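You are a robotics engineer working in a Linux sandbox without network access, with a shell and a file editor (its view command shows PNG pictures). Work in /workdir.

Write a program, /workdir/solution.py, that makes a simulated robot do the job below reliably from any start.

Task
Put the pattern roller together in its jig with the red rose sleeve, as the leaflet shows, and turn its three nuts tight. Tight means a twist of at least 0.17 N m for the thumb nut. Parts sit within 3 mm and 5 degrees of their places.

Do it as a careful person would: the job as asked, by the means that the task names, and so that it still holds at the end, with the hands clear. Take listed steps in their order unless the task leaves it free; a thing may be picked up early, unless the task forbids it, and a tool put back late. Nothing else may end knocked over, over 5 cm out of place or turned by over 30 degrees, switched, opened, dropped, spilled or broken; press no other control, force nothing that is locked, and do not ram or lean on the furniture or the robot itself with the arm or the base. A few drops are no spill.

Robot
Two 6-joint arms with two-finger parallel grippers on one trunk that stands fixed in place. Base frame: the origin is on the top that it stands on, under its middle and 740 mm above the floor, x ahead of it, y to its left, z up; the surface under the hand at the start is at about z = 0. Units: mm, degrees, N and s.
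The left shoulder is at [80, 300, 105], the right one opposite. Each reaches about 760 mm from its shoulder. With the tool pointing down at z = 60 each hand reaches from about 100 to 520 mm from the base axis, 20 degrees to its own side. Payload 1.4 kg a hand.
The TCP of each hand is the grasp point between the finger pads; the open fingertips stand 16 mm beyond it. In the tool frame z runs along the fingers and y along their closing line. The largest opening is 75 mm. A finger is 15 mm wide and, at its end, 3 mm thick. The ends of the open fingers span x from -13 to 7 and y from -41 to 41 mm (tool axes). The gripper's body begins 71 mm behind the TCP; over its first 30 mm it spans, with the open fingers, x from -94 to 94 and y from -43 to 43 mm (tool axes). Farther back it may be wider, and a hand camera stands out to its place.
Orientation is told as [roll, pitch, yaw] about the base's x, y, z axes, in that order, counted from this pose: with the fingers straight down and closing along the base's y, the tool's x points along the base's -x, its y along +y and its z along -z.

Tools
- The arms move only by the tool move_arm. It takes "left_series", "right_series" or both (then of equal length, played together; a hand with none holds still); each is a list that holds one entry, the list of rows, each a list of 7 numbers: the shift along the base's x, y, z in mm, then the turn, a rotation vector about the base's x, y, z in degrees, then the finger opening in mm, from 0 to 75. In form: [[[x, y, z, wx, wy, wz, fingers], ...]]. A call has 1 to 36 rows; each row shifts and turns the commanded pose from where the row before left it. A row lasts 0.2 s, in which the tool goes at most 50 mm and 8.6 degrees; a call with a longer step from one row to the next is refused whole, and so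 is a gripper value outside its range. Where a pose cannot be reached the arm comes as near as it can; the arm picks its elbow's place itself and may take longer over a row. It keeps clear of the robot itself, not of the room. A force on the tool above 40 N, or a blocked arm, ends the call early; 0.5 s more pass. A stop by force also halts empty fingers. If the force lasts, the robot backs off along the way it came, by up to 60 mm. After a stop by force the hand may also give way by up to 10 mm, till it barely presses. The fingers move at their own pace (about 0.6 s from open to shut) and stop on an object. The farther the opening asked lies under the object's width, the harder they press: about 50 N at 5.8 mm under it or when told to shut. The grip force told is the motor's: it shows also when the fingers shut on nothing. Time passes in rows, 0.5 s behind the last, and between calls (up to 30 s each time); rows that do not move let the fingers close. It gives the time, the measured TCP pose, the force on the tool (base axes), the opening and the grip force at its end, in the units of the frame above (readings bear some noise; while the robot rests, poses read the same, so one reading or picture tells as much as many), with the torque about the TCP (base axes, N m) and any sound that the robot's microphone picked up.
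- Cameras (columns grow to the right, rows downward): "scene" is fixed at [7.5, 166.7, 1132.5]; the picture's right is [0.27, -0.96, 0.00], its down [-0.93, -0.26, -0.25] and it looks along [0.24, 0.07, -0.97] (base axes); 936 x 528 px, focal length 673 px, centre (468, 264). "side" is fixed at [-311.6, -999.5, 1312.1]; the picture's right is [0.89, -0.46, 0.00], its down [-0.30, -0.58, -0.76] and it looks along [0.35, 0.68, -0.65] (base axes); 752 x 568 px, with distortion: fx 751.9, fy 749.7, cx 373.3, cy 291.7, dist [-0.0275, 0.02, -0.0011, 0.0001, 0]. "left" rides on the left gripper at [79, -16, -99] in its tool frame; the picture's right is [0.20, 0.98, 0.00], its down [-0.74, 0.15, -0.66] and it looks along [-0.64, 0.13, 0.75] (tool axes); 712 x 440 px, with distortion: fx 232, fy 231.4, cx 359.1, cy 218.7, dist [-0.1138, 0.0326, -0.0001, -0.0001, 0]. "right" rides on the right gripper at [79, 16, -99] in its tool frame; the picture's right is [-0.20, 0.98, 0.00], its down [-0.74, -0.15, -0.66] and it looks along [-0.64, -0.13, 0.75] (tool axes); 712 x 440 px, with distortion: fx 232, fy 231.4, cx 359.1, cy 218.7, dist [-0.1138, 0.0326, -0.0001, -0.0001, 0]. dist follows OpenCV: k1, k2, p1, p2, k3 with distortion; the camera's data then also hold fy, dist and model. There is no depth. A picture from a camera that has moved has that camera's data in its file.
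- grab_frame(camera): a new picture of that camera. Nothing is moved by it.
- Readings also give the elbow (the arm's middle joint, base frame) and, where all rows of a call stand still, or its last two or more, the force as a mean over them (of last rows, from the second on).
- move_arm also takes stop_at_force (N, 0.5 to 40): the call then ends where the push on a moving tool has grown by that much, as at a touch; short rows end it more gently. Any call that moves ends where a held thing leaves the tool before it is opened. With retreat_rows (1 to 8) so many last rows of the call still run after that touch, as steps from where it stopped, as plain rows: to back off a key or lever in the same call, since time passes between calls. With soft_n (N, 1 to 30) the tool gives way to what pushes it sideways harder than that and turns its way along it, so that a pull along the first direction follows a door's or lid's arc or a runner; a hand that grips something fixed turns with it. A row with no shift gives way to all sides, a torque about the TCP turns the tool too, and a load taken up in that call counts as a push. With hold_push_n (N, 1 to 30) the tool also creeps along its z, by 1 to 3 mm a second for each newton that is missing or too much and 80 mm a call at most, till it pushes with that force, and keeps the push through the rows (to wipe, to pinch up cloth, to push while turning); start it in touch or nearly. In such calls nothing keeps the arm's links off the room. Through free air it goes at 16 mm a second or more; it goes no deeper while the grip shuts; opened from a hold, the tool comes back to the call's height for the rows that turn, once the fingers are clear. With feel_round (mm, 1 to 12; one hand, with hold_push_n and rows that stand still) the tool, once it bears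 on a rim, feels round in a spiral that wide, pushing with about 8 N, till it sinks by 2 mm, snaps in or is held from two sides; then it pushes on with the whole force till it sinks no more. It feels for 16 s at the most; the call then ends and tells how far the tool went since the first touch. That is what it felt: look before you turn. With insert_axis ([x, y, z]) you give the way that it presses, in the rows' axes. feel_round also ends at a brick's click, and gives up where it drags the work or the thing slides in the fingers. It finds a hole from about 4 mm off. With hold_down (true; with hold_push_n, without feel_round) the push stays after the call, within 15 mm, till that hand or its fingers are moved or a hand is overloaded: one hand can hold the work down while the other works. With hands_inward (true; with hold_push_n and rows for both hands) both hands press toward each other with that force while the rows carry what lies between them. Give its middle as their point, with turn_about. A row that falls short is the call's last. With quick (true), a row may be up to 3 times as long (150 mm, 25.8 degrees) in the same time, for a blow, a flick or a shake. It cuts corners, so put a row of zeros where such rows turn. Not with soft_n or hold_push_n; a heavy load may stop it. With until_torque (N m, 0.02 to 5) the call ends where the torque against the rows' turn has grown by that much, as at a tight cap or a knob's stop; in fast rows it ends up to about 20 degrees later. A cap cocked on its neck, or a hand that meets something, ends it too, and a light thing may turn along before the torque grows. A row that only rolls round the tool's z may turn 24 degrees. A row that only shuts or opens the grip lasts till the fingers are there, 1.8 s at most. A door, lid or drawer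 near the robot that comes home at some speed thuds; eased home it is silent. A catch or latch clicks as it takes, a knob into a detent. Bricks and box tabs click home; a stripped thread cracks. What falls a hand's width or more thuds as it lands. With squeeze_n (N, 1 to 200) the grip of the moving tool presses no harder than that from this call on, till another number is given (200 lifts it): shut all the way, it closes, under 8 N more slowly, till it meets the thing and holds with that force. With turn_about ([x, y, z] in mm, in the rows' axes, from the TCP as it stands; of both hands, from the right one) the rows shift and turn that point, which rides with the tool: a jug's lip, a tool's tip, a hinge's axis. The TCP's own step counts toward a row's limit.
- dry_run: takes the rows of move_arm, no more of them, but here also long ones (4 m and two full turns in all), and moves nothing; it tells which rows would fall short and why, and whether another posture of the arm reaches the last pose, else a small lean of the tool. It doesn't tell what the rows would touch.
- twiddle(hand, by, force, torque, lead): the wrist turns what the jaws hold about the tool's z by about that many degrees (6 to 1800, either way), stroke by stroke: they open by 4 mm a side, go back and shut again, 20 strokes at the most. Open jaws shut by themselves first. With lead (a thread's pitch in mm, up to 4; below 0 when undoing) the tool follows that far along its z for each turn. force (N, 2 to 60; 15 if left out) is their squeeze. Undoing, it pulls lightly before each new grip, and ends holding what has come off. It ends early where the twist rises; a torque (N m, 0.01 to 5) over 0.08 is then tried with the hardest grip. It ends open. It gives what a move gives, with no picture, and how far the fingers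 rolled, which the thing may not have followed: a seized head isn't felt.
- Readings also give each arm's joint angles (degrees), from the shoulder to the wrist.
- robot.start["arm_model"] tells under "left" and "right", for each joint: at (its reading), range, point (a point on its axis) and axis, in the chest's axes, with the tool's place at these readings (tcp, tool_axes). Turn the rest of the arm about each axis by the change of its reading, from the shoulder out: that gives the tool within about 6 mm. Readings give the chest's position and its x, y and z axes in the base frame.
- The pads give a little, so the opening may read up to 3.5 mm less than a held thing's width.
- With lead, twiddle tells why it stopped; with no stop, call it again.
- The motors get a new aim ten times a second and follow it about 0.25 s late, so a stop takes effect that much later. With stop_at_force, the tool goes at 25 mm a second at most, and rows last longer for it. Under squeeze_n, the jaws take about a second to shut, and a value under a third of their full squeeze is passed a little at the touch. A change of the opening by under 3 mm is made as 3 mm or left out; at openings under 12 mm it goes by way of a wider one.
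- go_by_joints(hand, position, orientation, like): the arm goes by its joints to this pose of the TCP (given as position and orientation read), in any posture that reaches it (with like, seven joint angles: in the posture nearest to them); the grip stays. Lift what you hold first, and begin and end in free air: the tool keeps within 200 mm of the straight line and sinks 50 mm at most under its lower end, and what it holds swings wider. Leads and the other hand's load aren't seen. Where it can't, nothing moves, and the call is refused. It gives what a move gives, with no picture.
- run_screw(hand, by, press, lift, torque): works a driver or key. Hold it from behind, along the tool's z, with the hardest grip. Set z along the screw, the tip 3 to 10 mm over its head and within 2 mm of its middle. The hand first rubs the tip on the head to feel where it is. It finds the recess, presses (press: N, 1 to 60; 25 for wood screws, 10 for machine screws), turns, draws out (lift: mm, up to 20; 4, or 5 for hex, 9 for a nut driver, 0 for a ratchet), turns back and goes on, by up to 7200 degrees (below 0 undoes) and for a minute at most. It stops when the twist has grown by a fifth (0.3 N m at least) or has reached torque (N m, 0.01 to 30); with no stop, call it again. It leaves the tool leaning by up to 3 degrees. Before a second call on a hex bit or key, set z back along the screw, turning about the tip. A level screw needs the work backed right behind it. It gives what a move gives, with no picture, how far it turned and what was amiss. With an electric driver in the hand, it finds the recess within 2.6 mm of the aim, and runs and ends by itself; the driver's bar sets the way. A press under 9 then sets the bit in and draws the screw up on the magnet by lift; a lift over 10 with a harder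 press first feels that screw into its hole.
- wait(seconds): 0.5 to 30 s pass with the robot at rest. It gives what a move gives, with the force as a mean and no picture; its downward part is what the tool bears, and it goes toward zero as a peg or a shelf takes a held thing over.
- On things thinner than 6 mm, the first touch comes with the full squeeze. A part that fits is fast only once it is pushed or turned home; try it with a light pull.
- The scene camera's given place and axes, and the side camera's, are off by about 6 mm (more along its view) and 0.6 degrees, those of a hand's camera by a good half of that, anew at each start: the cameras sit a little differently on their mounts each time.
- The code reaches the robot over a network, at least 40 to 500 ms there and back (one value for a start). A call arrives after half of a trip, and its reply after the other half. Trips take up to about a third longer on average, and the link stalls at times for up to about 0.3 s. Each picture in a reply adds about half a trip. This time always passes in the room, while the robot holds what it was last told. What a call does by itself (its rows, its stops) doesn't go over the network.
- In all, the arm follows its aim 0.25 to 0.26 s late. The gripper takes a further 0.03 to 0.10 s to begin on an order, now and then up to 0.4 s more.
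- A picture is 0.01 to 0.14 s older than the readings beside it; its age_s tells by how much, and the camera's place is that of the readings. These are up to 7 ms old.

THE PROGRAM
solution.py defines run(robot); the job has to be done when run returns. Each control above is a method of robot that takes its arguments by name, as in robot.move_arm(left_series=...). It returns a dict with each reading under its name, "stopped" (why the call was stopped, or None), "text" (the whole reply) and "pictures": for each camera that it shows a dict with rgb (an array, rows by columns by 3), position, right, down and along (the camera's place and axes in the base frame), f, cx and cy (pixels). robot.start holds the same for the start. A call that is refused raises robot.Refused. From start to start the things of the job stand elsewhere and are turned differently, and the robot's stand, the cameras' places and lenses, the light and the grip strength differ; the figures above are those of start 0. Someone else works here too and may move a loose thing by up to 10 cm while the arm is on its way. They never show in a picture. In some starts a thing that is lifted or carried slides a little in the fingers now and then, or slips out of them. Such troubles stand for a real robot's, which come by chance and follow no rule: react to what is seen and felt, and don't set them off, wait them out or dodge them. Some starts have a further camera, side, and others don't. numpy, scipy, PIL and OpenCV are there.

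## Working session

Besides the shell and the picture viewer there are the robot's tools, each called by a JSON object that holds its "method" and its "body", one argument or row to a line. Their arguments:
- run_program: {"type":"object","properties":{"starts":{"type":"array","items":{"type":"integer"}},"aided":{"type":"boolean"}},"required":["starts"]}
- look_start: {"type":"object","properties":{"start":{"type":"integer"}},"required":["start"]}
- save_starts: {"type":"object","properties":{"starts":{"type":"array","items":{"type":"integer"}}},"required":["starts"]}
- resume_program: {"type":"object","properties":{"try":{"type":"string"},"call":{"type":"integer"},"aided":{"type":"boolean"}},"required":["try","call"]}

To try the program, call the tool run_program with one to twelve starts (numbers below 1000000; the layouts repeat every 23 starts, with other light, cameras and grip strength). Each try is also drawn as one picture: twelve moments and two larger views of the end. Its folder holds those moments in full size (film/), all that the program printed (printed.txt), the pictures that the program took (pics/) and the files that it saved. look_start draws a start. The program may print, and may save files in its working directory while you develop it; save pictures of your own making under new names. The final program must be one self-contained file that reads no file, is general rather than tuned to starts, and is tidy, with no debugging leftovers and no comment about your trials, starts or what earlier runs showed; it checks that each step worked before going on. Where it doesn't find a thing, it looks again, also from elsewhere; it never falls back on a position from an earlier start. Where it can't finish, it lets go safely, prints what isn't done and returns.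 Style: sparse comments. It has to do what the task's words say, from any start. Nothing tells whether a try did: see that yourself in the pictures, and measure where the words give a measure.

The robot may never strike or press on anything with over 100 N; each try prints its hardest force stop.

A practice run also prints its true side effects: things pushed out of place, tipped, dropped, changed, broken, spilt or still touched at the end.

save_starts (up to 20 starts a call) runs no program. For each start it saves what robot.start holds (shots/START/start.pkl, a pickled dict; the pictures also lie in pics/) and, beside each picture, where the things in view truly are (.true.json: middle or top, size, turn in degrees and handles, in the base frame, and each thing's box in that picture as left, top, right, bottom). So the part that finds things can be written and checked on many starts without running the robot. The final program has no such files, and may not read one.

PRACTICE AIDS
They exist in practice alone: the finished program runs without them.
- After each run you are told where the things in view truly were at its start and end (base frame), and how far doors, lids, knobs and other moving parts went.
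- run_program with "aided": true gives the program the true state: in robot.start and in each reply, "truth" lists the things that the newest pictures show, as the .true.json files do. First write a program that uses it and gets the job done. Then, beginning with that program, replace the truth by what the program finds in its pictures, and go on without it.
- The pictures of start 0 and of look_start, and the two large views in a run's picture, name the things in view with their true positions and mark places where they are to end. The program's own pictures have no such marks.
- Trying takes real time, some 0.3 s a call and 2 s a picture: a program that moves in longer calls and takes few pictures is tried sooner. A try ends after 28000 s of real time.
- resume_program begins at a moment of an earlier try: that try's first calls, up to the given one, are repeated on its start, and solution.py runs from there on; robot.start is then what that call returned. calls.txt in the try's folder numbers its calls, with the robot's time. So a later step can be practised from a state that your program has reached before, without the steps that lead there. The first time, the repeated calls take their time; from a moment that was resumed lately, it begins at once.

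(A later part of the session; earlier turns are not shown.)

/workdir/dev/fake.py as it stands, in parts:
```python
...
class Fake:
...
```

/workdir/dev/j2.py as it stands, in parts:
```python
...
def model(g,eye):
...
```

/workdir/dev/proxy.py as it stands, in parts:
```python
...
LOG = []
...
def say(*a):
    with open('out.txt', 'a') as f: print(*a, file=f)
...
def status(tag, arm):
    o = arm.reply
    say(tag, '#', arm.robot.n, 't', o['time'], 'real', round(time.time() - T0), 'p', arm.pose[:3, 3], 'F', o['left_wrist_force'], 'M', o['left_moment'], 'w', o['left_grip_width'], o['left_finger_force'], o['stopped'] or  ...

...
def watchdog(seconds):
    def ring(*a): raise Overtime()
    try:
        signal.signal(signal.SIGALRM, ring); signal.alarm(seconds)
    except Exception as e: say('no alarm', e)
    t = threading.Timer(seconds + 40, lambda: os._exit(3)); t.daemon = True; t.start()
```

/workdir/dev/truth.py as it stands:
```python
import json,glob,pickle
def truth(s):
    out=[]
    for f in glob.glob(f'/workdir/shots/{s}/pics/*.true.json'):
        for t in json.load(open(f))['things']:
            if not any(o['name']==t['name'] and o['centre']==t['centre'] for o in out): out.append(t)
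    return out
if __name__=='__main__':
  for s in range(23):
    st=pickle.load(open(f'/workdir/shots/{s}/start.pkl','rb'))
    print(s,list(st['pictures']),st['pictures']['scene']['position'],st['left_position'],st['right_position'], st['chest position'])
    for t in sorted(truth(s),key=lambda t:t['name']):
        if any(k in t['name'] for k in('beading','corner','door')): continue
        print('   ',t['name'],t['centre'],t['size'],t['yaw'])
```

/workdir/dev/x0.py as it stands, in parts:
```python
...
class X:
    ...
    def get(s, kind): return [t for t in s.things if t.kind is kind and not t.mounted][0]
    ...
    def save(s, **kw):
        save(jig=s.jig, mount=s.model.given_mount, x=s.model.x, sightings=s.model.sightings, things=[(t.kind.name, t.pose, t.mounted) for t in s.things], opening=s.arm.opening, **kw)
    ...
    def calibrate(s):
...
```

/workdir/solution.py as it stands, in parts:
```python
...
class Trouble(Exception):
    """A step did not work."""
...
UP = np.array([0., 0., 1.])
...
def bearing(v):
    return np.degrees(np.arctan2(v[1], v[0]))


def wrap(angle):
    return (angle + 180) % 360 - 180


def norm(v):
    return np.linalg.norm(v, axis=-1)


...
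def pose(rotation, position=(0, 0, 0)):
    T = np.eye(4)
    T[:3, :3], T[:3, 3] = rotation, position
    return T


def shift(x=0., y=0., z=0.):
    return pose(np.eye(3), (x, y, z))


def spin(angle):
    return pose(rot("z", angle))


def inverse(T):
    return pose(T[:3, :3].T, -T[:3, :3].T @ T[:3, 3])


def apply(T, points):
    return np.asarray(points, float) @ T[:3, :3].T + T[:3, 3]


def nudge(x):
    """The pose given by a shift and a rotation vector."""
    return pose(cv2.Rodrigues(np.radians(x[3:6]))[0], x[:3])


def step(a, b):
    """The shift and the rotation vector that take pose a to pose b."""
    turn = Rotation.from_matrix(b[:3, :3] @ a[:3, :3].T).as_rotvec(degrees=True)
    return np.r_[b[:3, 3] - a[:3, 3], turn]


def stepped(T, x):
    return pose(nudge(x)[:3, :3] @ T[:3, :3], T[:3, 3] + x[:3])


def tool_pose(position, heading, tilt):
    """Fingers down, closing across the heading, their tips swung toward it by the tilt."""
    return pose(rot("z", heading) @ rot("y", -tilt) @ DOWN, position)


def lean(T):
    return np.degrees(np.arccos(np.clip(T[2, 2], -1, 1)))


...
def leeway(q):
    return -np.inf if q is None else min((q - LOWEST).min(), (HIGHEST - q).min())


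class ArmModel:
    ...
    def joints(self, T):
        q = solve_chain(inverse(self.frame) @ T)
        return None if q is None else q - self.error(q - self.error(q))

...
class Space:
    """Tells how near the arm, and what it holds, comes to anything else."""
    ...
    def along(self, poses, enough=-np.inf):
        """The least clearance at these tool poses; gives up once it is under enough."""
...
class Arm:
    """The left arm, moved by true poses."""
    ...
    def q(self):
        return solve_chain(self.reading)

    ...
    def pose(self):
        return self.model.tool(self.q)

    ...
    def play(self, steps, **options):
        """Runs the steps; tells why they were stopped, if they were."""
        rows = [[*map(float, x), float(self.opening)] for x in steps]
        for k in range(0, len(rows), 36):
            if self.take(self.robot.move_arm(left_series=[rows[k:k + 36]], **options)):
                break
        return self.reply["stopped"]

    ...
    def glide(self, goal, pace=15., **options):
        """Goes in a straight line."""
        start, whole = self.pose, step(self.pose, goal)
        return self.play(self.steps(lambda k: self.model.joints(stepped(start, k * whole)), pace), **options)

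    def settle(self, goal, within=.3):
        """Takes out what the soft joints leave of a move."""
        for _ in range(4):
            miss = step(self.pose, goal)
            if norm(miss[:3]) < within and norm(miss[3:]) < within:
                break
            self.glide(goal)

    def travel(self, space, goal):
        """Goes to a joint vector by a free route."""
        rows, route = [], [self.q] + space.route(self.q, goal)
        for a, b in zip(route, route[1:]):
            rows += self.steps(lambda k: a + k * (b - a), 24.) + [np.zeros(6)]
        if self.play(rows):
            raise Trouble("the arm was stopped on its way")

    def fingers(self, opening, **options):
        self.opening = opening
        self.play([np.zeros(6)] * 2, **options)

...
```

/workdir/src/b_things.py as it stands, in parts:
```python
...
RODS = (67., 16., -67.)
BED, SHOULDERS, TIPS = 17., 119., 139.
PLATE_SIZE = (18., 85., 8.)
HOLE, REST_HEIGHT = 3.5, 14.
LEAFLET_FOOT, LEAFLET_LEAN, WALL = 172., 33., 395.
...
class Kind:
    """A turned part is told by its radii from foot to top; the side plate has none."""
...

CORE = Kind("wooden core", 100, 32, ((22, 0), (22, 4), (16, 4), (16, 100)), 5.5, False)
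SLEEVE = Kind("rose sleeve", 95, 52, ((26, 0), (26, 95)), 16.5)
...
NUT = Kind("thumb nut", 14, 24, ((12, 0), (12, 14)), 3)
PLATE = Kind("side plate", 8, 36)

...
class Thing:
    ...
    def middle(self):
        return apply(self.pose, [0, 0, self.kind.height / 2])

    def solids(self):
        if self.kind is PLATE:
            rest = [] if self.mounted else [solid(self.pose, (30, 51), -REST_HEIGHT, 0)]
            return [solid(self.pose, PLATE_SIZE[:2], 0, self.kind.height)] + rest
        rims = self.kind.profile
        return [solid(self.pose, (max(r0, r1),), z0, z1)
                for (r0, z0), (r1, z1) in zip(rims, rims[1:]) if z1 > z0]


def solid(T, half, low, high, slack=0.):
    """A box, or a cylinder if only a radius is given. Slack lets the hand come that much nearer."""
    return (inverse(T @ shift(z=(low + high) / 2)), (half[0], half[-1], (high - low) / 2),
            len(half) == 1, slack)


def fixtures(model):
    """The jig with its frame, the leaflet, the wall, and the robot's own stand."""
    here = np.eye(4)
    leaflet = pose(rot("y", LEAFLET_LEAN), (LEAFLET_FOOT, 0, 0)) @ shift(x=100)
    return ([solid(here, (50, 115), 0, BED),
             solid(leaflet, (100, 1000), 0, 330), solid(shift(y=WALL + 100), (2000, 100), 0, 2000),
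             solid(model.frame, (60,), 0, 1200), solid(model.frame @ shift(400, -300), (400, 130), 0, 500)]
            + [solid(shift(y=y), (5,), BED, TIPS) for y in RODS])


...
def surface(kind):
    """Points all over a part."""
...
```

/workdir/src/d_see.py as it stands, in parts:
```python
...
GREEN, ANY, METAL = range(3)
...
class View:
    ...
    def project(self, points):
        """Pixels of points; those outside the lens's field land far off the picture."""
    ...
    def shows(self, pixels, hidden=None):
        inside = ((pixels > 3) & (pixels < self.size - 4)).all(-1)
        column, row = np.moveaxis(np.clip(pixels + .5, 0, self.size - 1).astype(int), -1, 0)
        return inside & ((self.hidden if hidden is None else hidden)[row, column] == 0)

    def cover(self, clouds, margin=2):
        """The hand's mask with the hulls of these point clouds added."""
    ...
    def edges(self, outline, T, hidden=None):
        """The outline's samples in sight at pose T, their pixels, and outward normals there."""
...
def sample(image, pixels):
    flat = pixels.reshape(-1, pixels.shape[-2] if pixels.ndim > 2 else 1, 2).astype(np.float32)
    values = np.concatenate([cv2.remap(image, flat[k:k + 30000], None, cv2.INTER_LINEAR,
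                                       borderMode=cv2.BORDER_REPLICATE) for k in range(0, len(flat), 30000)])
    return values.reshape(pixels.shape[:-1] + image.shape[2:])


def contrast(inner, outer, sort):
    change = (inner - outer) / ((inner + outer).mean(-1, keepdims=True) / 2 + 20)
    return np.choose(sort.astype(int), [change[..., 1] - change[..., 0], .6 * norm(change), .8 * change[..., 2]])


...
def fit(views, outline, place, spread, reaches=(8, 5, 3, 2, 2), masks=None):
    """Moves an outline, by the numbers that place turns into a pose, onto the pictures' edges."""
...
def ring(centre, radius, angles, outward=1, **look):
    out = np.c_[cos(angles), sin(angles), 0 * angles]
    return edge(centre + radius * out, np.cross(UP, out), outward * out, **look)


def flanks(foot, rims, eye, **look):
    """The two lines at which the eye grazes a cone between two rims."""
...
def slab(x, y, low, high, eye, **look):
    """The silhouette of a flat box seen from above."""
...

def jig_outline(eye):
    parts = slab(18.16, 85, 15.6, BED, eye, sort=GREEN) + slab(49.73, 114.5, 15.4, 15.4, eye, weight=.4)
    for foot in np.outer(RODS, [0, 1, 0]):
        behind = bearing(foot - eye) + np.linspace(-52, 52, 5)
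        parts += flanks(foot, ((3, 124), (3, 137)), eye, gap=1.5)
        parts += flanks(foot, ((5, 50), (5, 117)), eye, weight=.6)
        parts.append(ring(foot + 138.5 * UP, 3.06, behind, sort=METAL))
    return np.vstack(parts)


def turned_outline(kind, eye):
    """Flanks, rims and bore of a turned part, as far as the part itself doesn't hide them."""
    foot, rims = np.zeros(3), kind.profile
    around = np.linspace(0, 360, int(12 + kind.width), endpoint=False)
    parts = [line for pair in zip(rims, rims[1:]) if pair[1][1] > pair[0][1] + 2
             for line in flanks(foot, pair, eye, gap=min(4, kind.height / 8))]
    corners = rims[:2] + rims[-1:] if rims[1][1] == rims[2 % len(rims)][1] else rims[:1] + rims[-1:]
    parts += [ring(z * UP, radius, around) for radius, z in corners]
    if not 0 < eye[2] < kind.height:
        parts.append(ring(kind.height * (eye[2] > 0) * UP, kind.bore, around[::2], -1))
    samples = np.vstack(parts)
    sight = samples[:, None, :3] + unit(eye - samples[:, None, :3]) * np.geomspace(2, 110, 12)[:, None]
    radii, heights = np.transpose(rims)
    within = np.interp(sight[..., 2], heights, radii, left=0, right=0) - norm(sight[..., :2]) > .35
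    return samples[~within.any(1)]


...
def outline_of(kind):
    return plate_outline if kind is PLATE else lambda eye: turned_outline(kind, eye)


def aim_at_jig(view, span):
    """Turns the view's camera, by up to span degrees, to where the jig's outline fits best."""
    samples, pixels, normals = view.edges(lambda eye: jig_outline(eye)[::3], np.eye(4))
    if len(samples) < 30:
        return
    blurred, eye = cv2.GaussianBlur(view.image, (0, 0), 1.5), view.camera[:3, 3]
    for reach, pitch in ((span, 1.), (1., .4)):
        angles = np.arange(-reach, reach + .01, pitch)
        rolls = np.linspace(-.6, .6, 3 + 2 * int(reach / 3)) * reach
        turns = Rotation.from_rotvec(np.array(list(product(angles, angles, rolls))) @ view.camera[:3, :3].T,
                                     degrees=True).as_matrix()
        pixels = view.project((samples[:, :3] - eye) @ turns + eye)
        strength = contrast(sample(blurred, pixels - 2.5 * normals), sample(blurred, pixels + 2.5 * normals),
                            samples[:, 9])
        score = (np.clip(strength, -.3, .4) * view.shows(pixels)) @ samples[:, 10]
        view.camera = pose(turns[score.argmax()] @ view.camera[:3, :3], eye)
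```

View /workdir/pics/t.png

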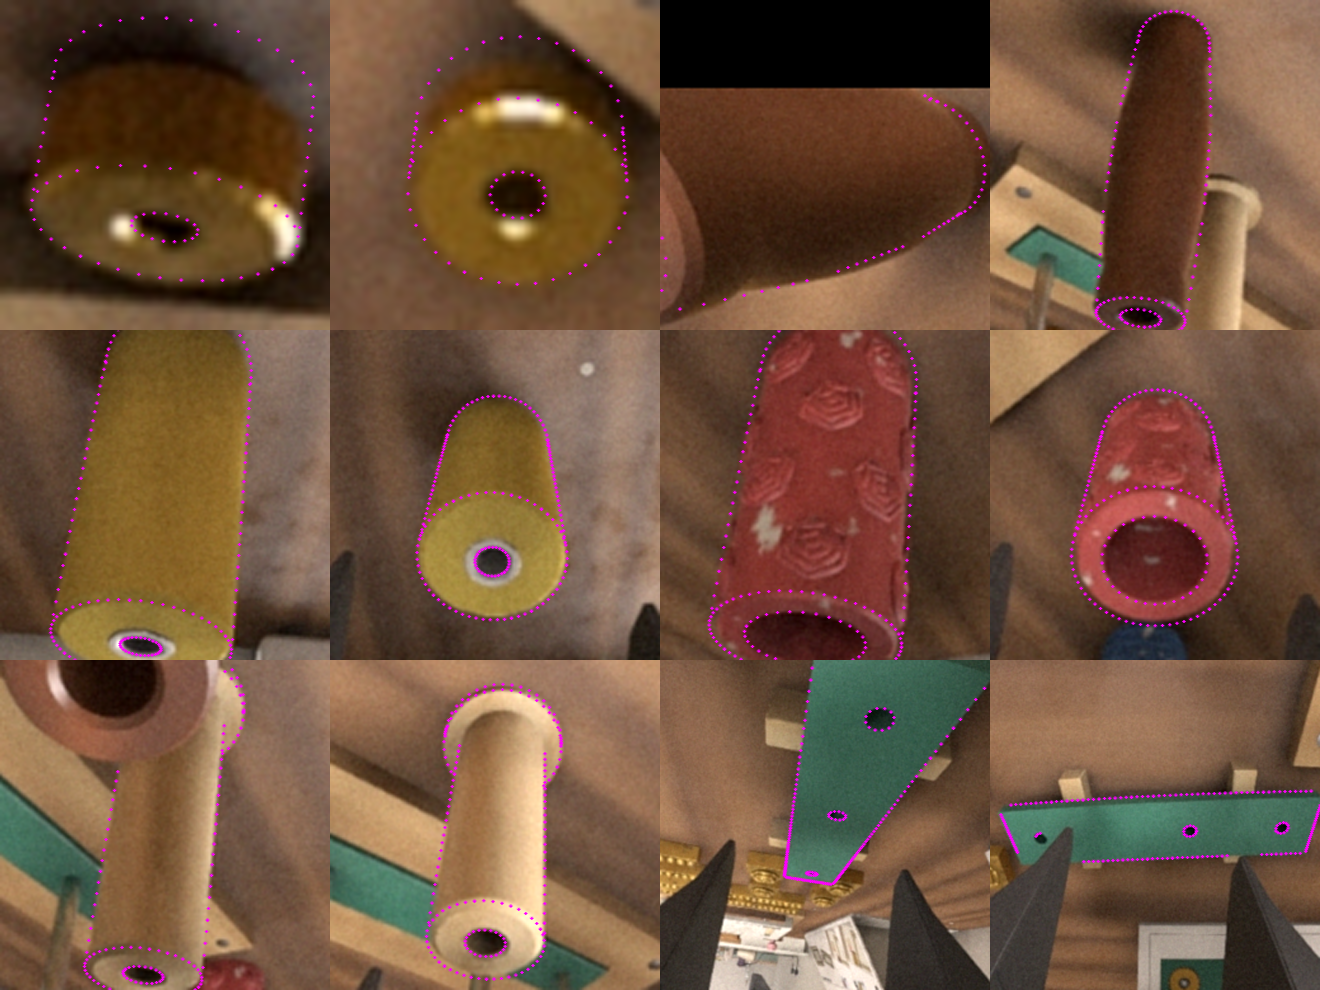

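```bash
cd /workdir; python3 - <<'EOF'
p='src/b_things.py'; s=open(p).read()
a=s.index('CORE = Kind'); b=s.index('PLATE = Kind')
s=s[:a]+'''CORE = Kind("wooden core", 100, 32, ((21.5, 0), (22, 4), (15.8, 4), (15.8, 98), (15, 100)), 5.5, False)
SLEEVE = Kind("rose sleeve", 95, 52, ((24.7, 0), (25.4, 2), (25.4, 93), (24.7, 95)), 16.4)
SPARE = Kind("ribbed sleeve", 95, 52, SLEEVE.profile, SLEEVE.bore)
FOAM = Kind("foam roller", 100, 48, ((23.2, 0), (23.9, 1.5), (23.9, 98.5), (23.2, 100)), 5.5)
HANDLE = Kind("wooden handle", 102, 29, ((12, 0), (11.9, 13), (14.5, 40), (14.5, 62), (11.9, 89), (12, 102)), 5.6)
NUT = Kind("thumb nut", 14, 24, ((7, 0), (7, 4.5), (11.8, 4.5), (11.8, 14)), 3, False)
'''+s[b:]
s=s.replace("for (r0, z0), (r1, z1) in zip(rims, rims[1:]) if z1 > z0]","for (r0, z0), (r1, z1) in zip(rims, rims[1:]) if z1 > z0 + 2]")
s=s.replace('''        rims = self.kind.profile
        return [solid(self.pose, (max(r0, r1),), z0, z1)
                for (r0, z0), (r1, z1) in zip(rims, rims[1:]) if z1 > z0 + 2]''','''        flange = [solid(self.pose, (22,), 0, FLANGE)] if self.kind is CORE else []
        return [solid(self.pose, (self.kind.width / 2,), 0, self.kind.height)] + flange''')
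s=s.replace("HOLE, REST_HEIGHT = 3.5, 14.","HOLE, REST_HEIGHT, FLANGE = 3.5, 14., 4.")
s=s.replace("+ [solid(shift(y=y), (5,), BED, TIPS) for y in RODS])","+ [solid(shift(y=y), (r,), BED, top) for y in RODS for r, top in ((5, SHOULDERS), (3, TIPS))])")
open(p,'w').write(s)
p='src/d_see.py'; s=open(p).read()
s=s.replace('''    corners = rims[:2] + rims[-1:] if rims[1][1] == rims[2 % len(rims)][1] else rims[:1] + rims[-1:]
    parts += [ring(z * UP, radius, around) for radius, z in corners]''','''    ledges = [max(a, b) for a, b in zip(rims, rims[1:]) if a[1] == b[1]]
    parts += [ring(z * UP, radius, around) for radius, z in (rims[0], rims[-1], *ledges)]''')
a=s.index('def jig_outline'); b=s.index('def turned_outline')
s=s[:a]+'''def jig_outline(eye, plated=False):
    """The board, the frame's base and its rods; or the side plate and the studs that stand out of it."""
    if plated:
        parts = slab(*PLATE_SIZE[:2], SHOULDERS, PLATE_TOP, eye, sort=GREEN, weight=.5)
    else:
        parts = slab(18.16, 85, 15.6, BED, eye, sort=GREEN) + slab(49.73, 114.5, 15.4, 15.4, eye, weight=.4)
    for foot in np.outer(RODS, [0, 1, 0]):
        behind = bearing(foot - eye) + np.linspace(-52, 52, 5)
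        parts += flanks(foot, ((3, PLATE_TOP if plated else 124), (3, 137)), eye, gap=1.5)
        parts += [] if plated else flanks(foot, ((5, 50), (5, 117)), eye, weight=.6)
        parts.append(ring(foot + 138.5 * UP, 3.06, behind, sort=METAL))
    return np.vstack(parts)


'''+s[b:]
s=s.replace("def aim_at_jig(",'''def likeliest(view, outline, poses, hidden=None):
    """Of some poses near the first, the one at which the outline lies on the clearest edges."""
    samples, _, normals = view.edges(outline, poses[0], hidden)
    if len(samples) < 8:
        return poses[0]
    poses, blurred = np.array(poses), cv2.GaussianBlur(view.image, (0, 0), 1.2)
    pixels = view.project(samples[:, :3] @ poses[:, :3, :3].transpose(0, 2, 1) + poses[:, None, :3, 3])
    strength = contrast(sample(blurred, pixels - 2 * normals), sample(blurred, pixels + 2 * normals), samples[:, 9])
    return poses[((np.clip(strength, -.3, .35) * view.shows(pixels, hidden)) @ samples[:, 10]).argmax()]


def aim_at_jig(''')
open(p,'w').write(s)
p='src/b_things.py'; s=open(p).read()
s=s.replace("BED, SHOULDERS, TIPS = 17., 119., 139.","BED, SHOULDERS, PLATE_TOP, TIPS = 17., 119., 127., 139.")
open(p,'w').write(s)
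EOF
cat > src/g_hand.py <<'EOF'
# ---------------------------------------------------------------- taking and setting parts

@dataclass
class Grip:
    """The tool's pose on a part, but for a turn about the part's axis, and what speaks against it."""
    pose: np.ndarray
    cost: float = 0.
    final: bool = True


def grips(kind):
    """The arm lifts a tall part over the rods only with the fingers tilted outward."""
    if kind is PLATE:
        return [Grip(tool_pose([0, y, z], 90 * side, tilt), abs(y + 30) / 20 + tilt / 4 + z / 4)
                for y in (-30, -38, -22) for z, tilt in ((4.5, 0), (9, 0), (4.5, 8)) for side in (1, -1)]
    if kind is NUT:
        return ([Grip(tool_pose([0, 0, 19], 0, tilt), tilt / 3) for tilt in (0, 6, 12)]
                + [Grip(tool_pose([0, 0, 20], 0, tilt), 8 + abs(tilt) / 10, False) for tilt in (-15, -30, -42, 25)])
    depths = (38, 22) if kind is HANDLE else (14, 6)
    return ([Grip(tool_pose([0, 0, kind.height - depth], 0, tilt), (tilt - 20) / 8 + k)
             for k, depth in enumerate(depths) for tilt in (20, 26, 32, 38)]
            + [Grip(tool_pose([0, 0, kind.height - depths[0]], 0, tilt), 8, False) for tilt in (8, 0, -15, -30)])


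def turns(kind, pitch=10):
    return [np.eye(4)] if kind is PLATE else [spin(angle) for angle in range(0, 360, pitch)]


def raised(T, height):
    return shift(z=height) @ T


class Handler:
    """Picks parts up, keeps track of how they lie in the fingers, and lets them go."""

    def __init__(self, arm):
        self.arm, self.model = arm, arm.model
        self.things = []
        self.held, self.hold = None, None

    def others(self):
        return [thing for thing in self.things if thing is not self.held]

    def space(self, opening=None, without=None):
        """With no opening given: for the hand as it is, with its load."""
        solids = [s for thing in self.others() if thing is not without for s in thing.solids()]
        load = apply(self.hold, surface(self.held.kind)) if self.held and opening is None else None
        return Space(self.model, solids, opening or self.arm.width, load)

    def go(self, T):
        self.arm.travel(self.space(), self.model.joints(T))
        self.arm.settle(T, .8)

    def best(self, space, paths, enough=8., least=2.):
        """The path of tool poses that is roomiest and least twisted, with its cost."""
        ends = [(self.model.joints(path[0]), path) for path in paths]
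        choice = np.inf, None
        for twist, path in sorted(((abs(q[5]) / 80 + abs(q[4] - 90) / 40, path) for q, path in ends if leeway(q) > 1),
                                  key=lambda pair: pair[0]):
            needed = max(least, enough + twist - choice[0])
            if needed >= enough:
                break
            room = space.along(path, needed)
            if room > needed:
                choice = twist + max(enough - room, 0), path
        return choice

    def ways_to_take(self, thing, grip):
        top = apply(thing.pose, surface(thing.kind))[:, 2].max()
        poses = [thing.pose @ turn @ grip.pose for turn in turns(thing.kind)]
        return [[T, raised(T, rise / 2), raised(T, rise)] for T in poses for rise in [top - T[2, 3] + 42]]

    def ways_to_seat(self, kind, grip, seat, clear, drop=0.):
        """Tool poses at the release, on the way down, and with the part's foot at the clear height."""
        poses = [seat @ turn @ grip for turn in turns(kind, 5)]
        return [[raised(T, z) for z in (drop, clear - seat[2, 3], (clear - seat[2, 3]) / 2)] for T in poses]

    def plan(self, thing, seat):
        kind, plans = thing.kind, []
        putting = self.space(kind.width + 6, thing)
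        for grip in sorted(grips(kind), key=lambda grip: grip.cost):
            if plans and grip.cost >= min(plan[0] for plan in plans) - 1:
                break
            cost = grip.cost
            if grip.final:
                cost += self.best(putting, self.ways_to_seat(kind, grip.pose, seat, TIPS + 7), 6)[0]
            for spare in (16, 9) if cost < np.inf else ():
                taking, path = self.best(self.space(kind.width + spare), self.ways_to_take(thing, grip), spare / 2 - .5)
                plans.append((cost + taking + (16 - spare) / 2, grip, kind.width + spare, path))
        cost, grip, opening, path = min(plans, key=lambda plan: plan[0], default=(np.inf, None, None, None))
        if cost == np.inf:
            raise Trouble(f"no way to grip the {kind.name}")
        return grip, opening, path

    def masks(self, view, thing):
        """What hides a thing in a view: the hand, and all that is nearer."""
        eye = view.camera[:3, 3]
        return view.cover([apply(other.pose, surface(other.kind)) for other in self.things
                           if other is not thing and other.middle[2] > thing.pose[2, 3]
                           and norm(other.middle - eye) < norm(thing.middle - eye)])

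    def check(self, thing, view):
        """Fits a thing anew near where it is thought to be."""
        outline, hidden, T = outline_of(thing.kind), self.masks(view, thing), thing.pose
        offsets = sorted(product(np.arange(-6, 6.1, 1.5), repeat=2), key=norm)
        T = likeliest(view, outline, [shift(x, y) @ T for x, y in offsets], hidden)
        swivel = 2 if thing.kind is PLATE else .01
        found = fit([view], outline, lambda x: stepped(T, np.r_[x[:3], 0, 0, x[3]]), [3, 3, 1, swivel],
                    (4, 3, 2, 2), [hidden])
        say('  check', thing.kind.name, found.count, round(found.share, 2), step(thing.pose, found.pose))  #D
        if found.share < .45 or found.count < 20:
            return False
        thing.pose = found.pose
        return True

    def take(self, thing, seat):
        arm = self.arm
        grip, opening, path = self.plan(thing, seat)
        say('take', thing.kind.name, thing.pose[:3, 3], 'grip', grip.pose[:3, 3], round(180 - lean(grip.pose)), opening, self.model.joints(path[0]))  #D
        rise, turn = path[-1][2, 3] - path[0][2, 3], inverse(thing.pose) @ path[0]
        arm.fingers(opening)
        self.go(path[-1])
        if not self.check(thing, arm.look()):
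            raise Trouble(f"the {thing.kind.name} is not where it was")
        arm.settle(raised(thing.pose @ turn, rise), .8)
        if arm.glide(thing.pose @ turn, 8, stop_at_force=12):
            raise Trouble(f"the hand met something by the {thing.kind.name}")
        arm.settle(thing.pose @ turn, .5)
        arm.fingers(0)
        status(' shut', arm)  #D
        self.held, self.hold = thing, inverse(arm.pose) @ thing.pose
        arm.glide(raised(arm.pose, rise), 8)
        self.weigh_up(arm.look())
        return grip

    def weigh_up(self, view):
        """Measures how the part lies in the fingers."""
        arm, kind = self.arm, self.held.kind
        if arm.width < kind.width - 12:
            raise Trouble(f"the {kind.name} is not in the fingers")
        tool, outline = arm.pose, outline_of(kind)
        found = fit([view], outline, lambda x: tool @ nudge(x) @ self.hold,
                    [2, 1.5, 2, 1, 2, 1], (6, 4, 3, 2, 2))
        say('  hold', found.count, round(found.share, 2), step(self.hold, inverse(tool) @ found.pose), 'mid', apply(found.pose, [0, 0, kind.height / 2]), 'lean', round(lean(found.pose), 1), self.true(kind))  #D
        if found.share < .4:
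            raise Trouble(f"can't make out the {kind.name} in the fingers")
        self.held.pose, self.hold = found.pose, inverse(tool) @ found.pose

    def let_go(self, rise):
        arm, thing = self.arm, self.held
        arm.fingers(min(thing.kind.width + 7, 75))
        self.held = None
        arm.glide(raised(arm.pose, rise), 8)


EOF
cat > src/h_job.py <<'EOF'
# ---------------------------------------------------------------- the assembly

class Job(Handler):

    def sight(self, spot):
        """Looks at the frame; gives the pose that corrects the arm's model for work at this spot."""
        view = self.arm.look()
        if self.held:
            self.weigh_up(view)
        plated = any(thing.mounted and thing.kind is PLATE for thing in self.things)
        hidden = view.cover([apply(thing.pose, surface(thing.kind)) for thing in self.things
                             if not plated or thing.pose[2, 3] > SHOULDERS + 4])
        found = fit([view], lambda eye: jig_outline(eye, plated), lambda x: shift(*spot) @ nudge(x) @ shift(*-spot),
                    [1, 1, .6, .25, .25, .5], (5, 3, 2, 2), [hidden])
        say('  frame', found.count, round(found.share, 2), step(shift(*spot), found.pose @ shift(*spot)))  #D
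        if found.share < .5:
            return np.eye(4)
        return shift(*apply(found.pose, spot) - spot) @ shift(*spot) @ spin(bearing(found.pose[:, 0])) @ shift(*-spot)

    def aim(self, seat, height):
        """The tool's pose that holds the part upright over its seat, foot at this height, turned as it is."""
        foot = shift(seat[0, 3], seat[1, 3], height)
        if self.held.kind is PLATE:
            return pose(seat[:3, :3], foot[:3, 3]) @ inverse(self.hold)
        T = foot @ inverse(self.hold)
        return foot @ spin(wrap(self.heading - bearing(T[:, 1]))) @ inverse(self.hold)

    def present(self, seat):
        """Brings the part over its seat."""
        kind = self.held.kind
        path = self.best(self.space(kind.width + 6), self.ways_to_seat(kind, inverse(self.hold), seat, TIPS + 7), 6, 1)[1]
        if path is None:
            raise Trouble(f"the {kind.name} can't be set as it is held")
        self.heading = bearing(path[1][:, 1])
        say(' present', self.model.joints(path[1]), round(self.space(kind.width + 6).along(path), 1))  #D
        self.go(path[1])

    def line_up(self, seat, height):
        for _ in range(3):
            placed = self.sight(np.r_[seat[:2, 3], TIPS]) @ seat
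            goal = self.aim(placed, height)
            miss = step(self.arm.pose, goal)
            self.arm.settle(goal)
            if norm(miss[:3]) < 2 and norm(miss[3:]) < 1:
                break
        return placed

    def lower(self, seat, height):
        stop = self.arm.glide(self.aim(seat, height), 3, stop_at_force=7)
        foot = self.arm.pose @ self.hold
        status(f' lower {height} {foot[:3, 3] - [*seat[:2, 3], 0]} {lean(foot):.1f}', self.arm)  #D
        return foot[2, 3] - height if stop else 0.
EOF
cat > dev/x2.py <<'EOF'
KINDS = {k.name: k for k in (CORE, SLEEVE, SPARE, FOAM, HANDLE, NUT, PLATE)}
_look = Arm.look
def look(a):
    v = _look(a); LOG[-1].update(camera=v.camera, tool=a.pose, width=a.width, tag='look'); return v
Arm.look = look
def true(s, kind):
    r = [(np.array(t['centre']) - s.jig, t['yaw'], t['tilt']) for t in s.arm.robot.truth or [] if t['name'] == kind.name]
    return sorted(r, key=lambda t: -t[0][2])[:2 if kind is NUT else 1]
Handler.true = true
SEATS = [(CORE, shift(0, 67, BED)), (SLEEVE, shift(0, 67, BED + FLANGE)), (FOAM, shift(0, 16, BED)), (HANDLE, shift(0, -67, BED)), (PLATE, shift(z=SHOULDERS))]
def setup(robot, state=None):
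    x = X(robot, state); j = Job(x.arm); j.things = x.things; j.jig = x.jig
    if not state: x.calibrate()
    return x, j
def put(j, kind, seat):
    arm = j.arm; t = [t for t in j.things if t.kind is kind and not t.mounted][0]
    j.take(t, seat); j.present(seat); placed = j.line_up(seat, TIPS + 4)
    levels = {SLEEVE: (120, 105), PLATE: (130,), NUT: (133,)}.get(kind, (123, 105)) + (() if kind is NUT else (seat[2, 3] - .5,))
    for z in levels:
        if j.lower(placed, z) > 2:
            arm.look(); say(' blocked', j.true(kind))
            if kind is NUT: return t
            arm.play([np.zeros(6)] * 3, hold_push_n=8, feel_round=3, insert_axis=[0, 0, -1]); status(' feel', arm)
            if j.lower(placed, z) > 2: raise Trouble('stuck')
        if z > 115: arm.settle(j.aim(placed, z)); arm.look(); say(' true', j.true(kind), j.true(Kind('roller frame', 0, 0)))
    if kind is NUT: return t
    t.pose, t.mounted = seat, True
    j.let_go(25 if kind is PLATE else 60); arm.look(); say('placed', kind.name, j.true(kind), j.true(Kind('roller frame', 0, 0)), '#', arm.robot.n)
def run(robot):
    watchdog(620); x = None
    try:
        x, j = setup(robot); arm = j.arm
        for kind, seat in SEATS: put(j, kind, seat)
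        x.save(); say('call', arm.robot.n)
        t = put(j, NUT, shift(0, 16, PLATE_TOP))
        for k in range(2):
            o = arm.robot.twiddle(hand='left', by=720, lead=1, torque=.2); arm.take(o); status('twiddle', arm); arm.look(); say(j.true(NUT))
    except BaseException:
        import traceback; say(traceback.format_exc()[-700:])
    if x: x.save()
EOF
cat > dev/mk.sh <<'EOF'
cd /workdir; cat src/*.py dev/proxy.py "$@" > solution.py; python3 -c "import ast;ast.parse(open('/workdir/solution.py').read())"
EOF
sh dev/mk.sh dev/x0.py dev/x2.py
cat > dev/p1.py <<'EOF'
import sys,types,time; sys.path.insert(0,'/workdir/dev')
m=types.ModuleType('solution'); sys.modules['solution']=m; exec(compile(open('/workdir/solution.py').read(),'solution.py','exec'),m.__dict__); globals().update(m.__dict__)
from fake import Fake
for n in range(23):
    x=X(Fake(n)); j=Job(x.arm); j.things=x.things; out=[]; t0=time.time()
    for kind,seat in SEATS+[(NUT,shift(0,y,PLATE_TOP)) for y in RODS]:
        try:
            t=[t for t in j.things if t.kind is kind and not t.mounted][0]
            g,w,path=j.plan(t,seat); r=j.space(w).along(path)
            c,p=j.best(j.space(kind.width+6,t),j.ways_to_seat(kind,g.pose,seat,TIPS+7),6)
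            out.append(f"{kind.name.split()[1][:2]} t{round(np.degrees(np.arcsin(g.pose[0,2] if kind is not PLATE else abs(g.pose[1,2]))))}h{g.pose[2,3]:.0f}w{w-kind.width} {r:.0f}/"+(f"{j.space(kind.width+6,t).along(p):.0f}" if p and g.final else '-'))
        except Exception as e: out.append('!!'+str(e)[-14:])
        t.pose,t.mounted=seat,True
    print(n,' | '.join(out),round(time.time()-t0))
EOF
cd /tmp/f; timeout 200 python3 /workdir/dev/p1.py
```

```text
0 co t20h86w16 8/7 | sl t20h81w16 8/9 | ro t32h86w16 8/7 | ha t20h64w16 8/13 | !!the side plate | nu t0h19w16 8/3 | nu t0h19w16 8/3 | nu t0h19w16 8/3 1
1 co t20h86w16 8/7 | sl t20h81w16 8/9 | ro t32h86w16 8/7 | ha t20h64w16 8/13 | !!the side plate | nu t0h19w16 6/3 | nu t0h19w16 8/3 | nu t0h19w16 8/3 1
2 co t20h86w16 8/7 | sl t20h81w16 8/9 | ro t26h86w16 8/9 | ha t20h64w16 8/13 | !!the side plate | nu t-30h20w16 8/- | nu t0h19w16 8/3 | nu t0h19w16 8/3 1
3 co t20h86w16 7/7 | sl t20h81w16 8/9 | ro t26h86w16 8/9 | ha t20h64w16 8/13 | !!the side plate | nu t-15h20w16 8/- | nu t0h19w16 8/3 | nu t0h19w16 8/3 1
4 co t20h86w16 8/7 | sl t20h81w16 8/9 | ro t26h86w16 8/9 | ha t20h64w16 8/13 | !!the side plate | nu t0h19w16 8/3 | nu t0h19w16 8/3 | nu t0h19w16 8/3 1
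5 co t20h86w16 8/7 | !!he rose sleeve | ro t26h86w16 8/9 | ha t20h64w16 8/13 | !!the side plate | nu t0h19w16 8/3 | nu t0h19w16 8/3 | nu t0h19w16 8/3 1
6 co t20h86w16 8/12 | sl t20h81w16 8/8 | ro t20h86w16 8/6 | ha t20h64w16 8/13 | !!the side plate | nu t0h19w16 8/3 | nu t0h19w16 8/3 | nu t0h19w16 8/3 1
7 co t20h86w16 8/13 | sl t20h81w16 8/13 | ro t20h86w16 8/6 | ha t20h64w16 8/13 | !!the side plate | nu t0h19w16 8/3 | nu t0h19w16 8/3 | !! the thumb nut 1
8 co t20h86w16 8/7 | sl t20h81w16 8/9 | ro t32h86w16 8/7 | ha t20h64w16 8/13 | !!the side plate | nu t0h19w16 8/3 | !! the thumb nut | nu t0h19w16 8/3 1
9 co t20h86w16 8/12 | sl t20h81w16 8/8 | ro t20h86w16 8/6 | ha t20h64w16 8/13 | !!the side plate | nu t0h19w16 8/3 | nu t0h19w16 8/3 | nu t0h19w16 8/3 1
10 co t20h86w16 8/12 | sl t20h81w16 8/8 | ro t20h86w16 7/6 | ha t20h64w16 8/13 | !!the side plate | nu t0h19w16 8/3 | nu t-42h20w16 2/- | nu t0h19w16 8/3 1
11 co t20h86w16 8/12 | sl t20h81w16 8/8 | ro t20h86w16 8/6 | ha t20h64w16 8/13 | !!the side plate | nu t0h19w16 8/3 | nu t0h19w16 8/3 | nu t0h19w16 8/3 1
12 co t20h86w16 8/7 | sl t20h81w16 7/9 | ro t26h86w16 8/9 | ha t20h64w16 8/13 | !!the side plate | nu t0h19w16 8/3 | nu t0h19w16 8/3 | nu t0h19w16 4/3 1
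13 co t20h86w16 8/12 | sl t20h81w16 8/8 | ro t20h86w16 8/6 | ha t20h64w16 8/13 | !!the side plate | nu t0h19w16 8/3 | nu t0h19w16 8/3 | nu t0h19w9 2/3 1
14 co t20h86w16 8/7 | sl t26h81w16 8/6 | ro t26h86w16 8/9 | ha t20h64w16 8/13 | !!the side plate | !! the thumb nut | nu t0h19w16 8/3 | nu t0h19w16 8/3 1
15 co t20h86w16 8/7 | sl t32h81w16 8/7 | ro t32h86w16 8/7 | ha t20h64w16 8/13 | !!the side plate | nu t0h19w16 8/3 | nu t0h19w16 8/3 | !! the thumb nut 1
16 co t20h86w16 8/10 | sl t20h81w16 8/12 | ro t26h86w16 8/9 | ha t20h64w16 8/13 | !!the side plate | nu t0h19w16 8/3 | nu t0h19w16 8/3 | !! the thumb nut 1
17 co t20h86w16 8/7 | sl t20h81w16 8/9 | ro t26h86w16 8/9 | ha t20h64w16 8/13 | !!the side plate | nu t0h19w16 8/3 | nu t0h19w16 8/3 | !! the thumb nut 1
18 co t20h86w16 8/7 | sl t20h81w16 8/9 | ro t26h86w16 8/9 | ha t20h64w16 8/13 | !!the side plate | nu t0h19w16 8/3 | nu t0h19w16 8/3 | nu t0h19w16 8/3 1
19 co t20h86w16 8/7 | sl t20h81w16 8/9 | ro t26h86w16 8/9 | ha t20h64w16 8/13 | !!the side plate | nu t0h19w16 5/3 | nu t0h19w16 8/3 | nu t0h19w16 8/3 1
20 co t20h86w16 8/12 | sl t20h81w16 8/8 | ro t20h86w16 8/6 | ha t20h64w16 8/13 | !!the side plate | nu t-30h20w9 3/- | nu t0h19w16 8/3 | nu t0h19w16 8/3 1
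21 co t20h86w16 8/12 | sl t20h81w16 7/8 | ro t20h86w16 8/6 | ha t20h64w16 8/13 | !!the side plate | nu t0h19w16 8/3 | nu t0h19w16 8/3 | nu t0h19w16 8/3 1
22 co t20h86w16 8/7 | sl t20h81w16 8/9 | ro t26h86w16 8/9 | ha t20h64w16 8/13 | !!the side plate | nu t-30h20w9 4/- | nu t0h19w16 8/3 | !! the thumb nut 1
```

```bash
cd /workdir; python3 - <<'EOF'
p='src/b_things.py'; s=open(p).read()
s=s.replace("rest = [] if self.mounted else [solid(self.pose, (30, 51), -REST_HEIGHT, 0)]","rest = [solid(self.pose @ shift(y=y), (30, 6), -REST_HEIGHT, 0) for y in (-45, 45) if not self.mounted]")
open(p,'w').write(s)
p='src/g_hand.py'; s=open(p).read()
s=s.replace("""abs(y + 30) / 20 + tilt / 4 + z / 4)
                for y in (-30, -38, -22) for z, tilt in ((4.5, 0), (9, 0), (4.5, 8)) for side in (1, -1)]""","""tilt / 4 + z / 4)
                for y in (-15, -20, -25) for z, tilt in ((6, 0), (10, 0), (8, 8)) for side in (1, -1)]""")
open(p,'w').write(s)
EOF
sh dev/mk.sh dev/x0.py dev/x2.py; cd /tmp/f; timeout 200 python3 /workdir/dev/p1.py | cut -d'|' -f5 | tr '\n' ';'; sed 's/if found.share < .45 or found.count < 20:/if 0:/; s/if found.share < .4:/if 0:/; s/if arm.width < kind.width - 12:/if 0:/; s/^        thing.pose = found.pose/        pass/; s/self.held.pose, self.hold = found.pose, inverse(tool) @ found.pose/pass/' -i /workdir/solution.py; rm -f out.txt; time timeout 100 python3 /workdir/dev/fake.py 4 90; tail -12 out.txt | cut -c1-200; sh /workdir/dev/mk.sh dev/x0.py dev/x2.py
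```

```text
 pl t0h6w16 7/8 ; pl t0h6w16 8/7 ; pl t0h6w16 8/7 ; pl t0h6w16 8/7 ; pl t0h6w16 8/7 ; pl t0h6w16 8/7 ; pl t0h6w16 7/8 ; pl t0h6w16 8/7 ; pl t0h6w16 8/7 ; pl t0h6w16 7/8 ; pl t0h6w16 7/8 ; pl t0h6w16 7/8 ; pl t0h6w16 8/7 ; pl t0h6w16 7/8 ; pl t0h6w16 8/7 ; pl t0h6w16 8/7 ; pl t0h6w16 8/7 ; pl t0h6w16 8/7 ; pl t0h6w16 8/7 ; pl t0h6w16 8/7 ; pl t0h6w16 7/8 ; pl t0h6w16 7/8 ; pl t0h6w16 8/7 ;  hold 8 0.14 [-0.8  0.1 -0.7 -0.  -0.1 -0. ] mid [  0.7  16.5 150.7] lean 0.1 [(array([ -29., -133.,    7.]), -102.0, 0), (array([-122., -173.,    7.]), 18.0, 0)]
  frame 11 0.06 [-0.1 -0.  -0.   0.   0.  -0. ]
 lower 133 [ -0.   0. 133.] 0.0 # 125 t 144.20000000000036 real 6 p [ -0.  16. 152.] F [0.1, 0.5, 0.3] M [0.01, 0.04, -0.01] w 30 0.0  ['']
 true [(array([ -29., -133.,    7.]), -102.0, 0), (array([-122., -173.,    7.]), 18.0, 0)] [(array([ 0.,  0., 74.]), -90.0, 0)]
Traceback (most recent call last):
  File "solution.py", line 1066, in run
    o = arm.robot.twiddle(hand='left', by=720, lead=1, torque=.2); arm.take(o); status('twiddle', arm); arm.look(); say(j.true(NUT))
  File "solution.py", line 938, in call
    o = getattr(s.r, name)(**kw); s.n += 1
        ~~~~~~~^^^^^^^^^^^
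AttributeError: 'Fake' object has no attribute 'twiddle'

real	0m5.919s
user	0m5.870s
sys	0m0.150s
```

{"method": "run_program", "body": {
  "starts": [4,9,18],
  "aided": true
}}

```text
start 4: the program ran to its end; ended at 112 s after 73 calls; force stops 0; side effects: roller sleeve is still touched; picture: runs/012_start4/film.png
truly, at the start (base frame, mm): wooden core middle [241.0, 373.0, 50.0], turned -121.0 degrees; rose sleeve middle [317.0, 568.0, 48.0], turned -143.0 degrees; foam roller middle [148.0, 583.0, 50.0], turned -41.0 degrees; wooden handle middle [195.0, 300.0, 51.0], turned 109.0 degrees; side plate middle [411.0, 218.0, 18.0], turned -86.0 degrees; thumb nut middle [296.0, 267.0, 7.0], turned -102.0 degrees; thumb nut middle [203.0, 227.0, 7.0], turned 18.0 degrees; thumb nut middle [449.0, 410.0, 7.0], turned 106.0 degrees; plate rest middle [411.0, 218.0, 7.0], turned -86.0 degrees; roller frame middle [325.0, 400.0, 74.0], turned -90.0 degrees; door leaflet middle [614.0, -290.0, 133.0], turned -90.0 degrees; corner rose middle [385.0, 100.0, 10.0], turned -87.0 degrees; corner rose middle [450.0, 100.0, 10.0], turned -92.0 degrees; roller leaflet middle [607.0, 413.0, 133.0], turned -90.0 degrees; short beading strip middle [275.0, 95.0, 8.0], turned -91.0 degrees; long beading strip middle [345.0, -68.0, 8.0], turned 0.0 degrees
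truly, at the end (base frame, mm): wooden core middle [324.0, 468.0, 67.0], turned -106.0 degrees; rose sleeve middle [318.0, 569.0, 101.0], turned -143.0 degrees; foam roller middle [148.0, 583.0, 50.0], turned -41.0 degrees; wooden handle middle [195.0, 300.0, 51.0], turned 109.0 degrees; side plate middle [411.0, 218.0, 18.0], turned -86.0 degrees; thumb nut middle [296.0, 267.0, 7.0], turned -102.0 degrees; thumb nut middle [203.0, 227.0, 7.0], turned 18.0 degrees; thumb nut middle [449.0, 410.0, 7.0], turned 106.0 degrees; ribbed sleeve middle [395.0, 670.0, 48.0], turned 0.0 degrees; roller frame middle [325.0, 400.0, 74.0], turned -90.0 degrees; door leaflet middle [614.0, -290.0, 133.0], turned -90.0 degrees; long beading strip middle [345.0, -68.0, 8.0], turned 0.0 degrees; knob holder middle [435.0, -575.0, 13.0], turned -90.0 degrees; long beading strip middle [345.0, -20.0, 8.0], turned 2.0 degrees; cork block middle [285.0, -575.0, 20.0], turned 2.0 degrees; roller leaflet middle [607.0, 413.0, 133.0], turned -90.0 degrees

start 9: the program ran to its end; ended at 126 s after 73 calls; force stops 0; side effects: roller sleeve is still touched; picture: runs/012_start9/film.png
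truly, at the start (base frame, mm): wooden core middle [223.0, 202.0, 50.0], turned -34.0 degrees; rose sleeve middle [445.0, 267.0, 48.0], turned -23.0 degrees; foam roller middle [292.0, 425.0, 50.0], turned -155.0 degrees; wooden handle middle [155.0, 146.0, 51.0], turned 46.0 degrees; side plate middle [439.0, 121.0, 18.0], turned -90.0 degrees; thumb nut middle [247.0, 28.0, 7.0], turned -50.0 degrees; thumb nut middle [385.0, -15.0, 7.0], turned -146.0 degrees; thumb nut middle [361.0, 46.0, 7.0], turned 4.0 degrees; long beading strip middle [345.0, -268.0, 8.0], turned 0.0 degrees; long beading strip middle [345.0, -220.0, 8.0], turned 2.0 degrees; roller frame middle [325.0, 200.0, 74.0], turned -90.0 degrees; corner rose middle [385.0, -162.0, 10.0], turned -94.0 degrees; corner rose middle [450.0, -162.0, 10.0], turned -85.0 degrees; ribbed sleeve middle [395.0, 470.0, 48.0], turned 0.0 degrees; plate rest middle [439.0, 121.0, 7.0], turned -90.0 degrees; short beading strip middle [275.0, -160.0, 8.0], turned -88.0 degrees
truly, at the end (base frame, mm): wooden core middle [325.0, 267.0, 67.0], turned -10.0 degrees; rose sleeve middle [321.0, 269.0, 192.0], turned 9.0 degrees; foam roller middle [292.0, 425.0, 50.0], turned -155.0 degrees; wooden handle middle [155.0, 146.0, 51.0], turned 46.0 degrees; side plate middle [439.0, 121.0, 18.0], turned -90.0 degrees; thumb nut middle [247.0, 28.0, 7.0], turned -50.0 degrees; thumb nut middle [385.0, -15.0, 7.0], turned -146.0 degrees; thumb nut middle [361.0, 46.0, 7.0], turned 4.0 degrees; long beading strip middle [345.0, -268.0, 8.0], turned 0.0 degrees; long beading strip middle [345.0, -220.0, 8.0], turned 2.0 degrees; corner rose middle [385.0, -162.0, 10.0], turned -94.0 degrees; corner rose middle [450.0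, -162.0, 10.0], turned -85.0 degrees; roller frame middle [325.0, 200.0, 74.0], turned -90.0 degrees; short beading strip middle [275.0, -160.0, 8.0], turned -88.0 degrees; corner rose middle [385.0, -100.0, 10.0], turned -87.0 degrees; corner rose middle [450.0, -100.0, 10.0], turned -92.0 degrees

start 18: the program ran to its end; ended at 108 s after 79 calls; force stops 0; side effects: roller sleeve is still touched; picture: runs/012_start18/film.png
truly, at the start (base frame, mm): wooden core middle [185.0, 236.0, 50.0], turned -112.0 degrees; rose sleeve middle [299.0, 545.0, 48.0], turned 162.0 degrees; foam roller middle [302.0, 642.0, 50.0], turned 18.0 degrees; wooden handle middle [225.0, 474.0, 51.0], turned 124.0 degrees; side plate middle [430.0, 236.0, 18.0], turned -91.0 degrees; thumb nut middle [100.0, 138.0, 7.0], turned -80.0 degrees; thumb nut middle [283.0, 166.0, 7.0], turned -136.0 degrees; thumb nut middle [416.0, 447.0, 7.0], turned 94.0 degrees; plate rest middle [430.0, 236.0, 7.0], turned -91.0 degrees; roller frame middle [325.0, 400.0, 74.0], turned -90.0 degrees; door leaflet middle [614.0, -290.0, 133.0], turned -90.0 degrees; corner rose middle [385.0, 100.0, 10.0], turned -87.0 degrees; corner rose middle [450.0, 100.0, 10.0], turned -92.0 degrees; roller leaflet middle [612.0, 415.0, 133.0], turned -90.0 degrees; long beading strip middle [345.0, -68.0, 8.0], turned 0.0 degrees; short beading strip middle [275.0, 95.0, 8.0], turned -91.0 degrees
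truly, at the end (base frame, mm): wooden core middle [325.0, 468.0, 67.0], turned -75.0 degrees; rose sleeve middle [322.0, 467.0, 194.0], turned 147.0 degrees; foam roller middle [302.0, 642.0, 50.0], turned 18.0 degrees; wooden handle middle [225.0, 474.0, 51.0], turned 124.0 degrees; side plate middle [430.0, 236.0, 18.0], turned -91.0 degrees; thumb nut middle [100.0, 138.0, 7.0], turned -80.0 degrees; thumb nut middle [283.0, 166.0, 7.0], turned -136.0 degrees; thumb nut middle [416.0, 447.0, 7.0], turned 94.0 degrees; roller frame middle [325.0, 400.0, 74.0], turned -90.0 degrees; door leaflet middle [614.0, -290.0, 133.0], turned -90.0 degrees; long beading strip middle [345.0, -68.0, 8.0], turned 0.0 degrees; ribbed sleeve middle [395.0, 670.0, 48.0], turned 0.0 degrees; knob holder middle [435.0, -575.0, 13.0], turned -90.0 degrees; long beading strip middle [345.0, -20.0, 8.0], turned 2.0 degrees; roller leaflet middle [612.0, 415.0, 133.0], turned -90.0 degrees; cork block middle [285.0, -575.0, 20.0], turned 2.0 degrees
```

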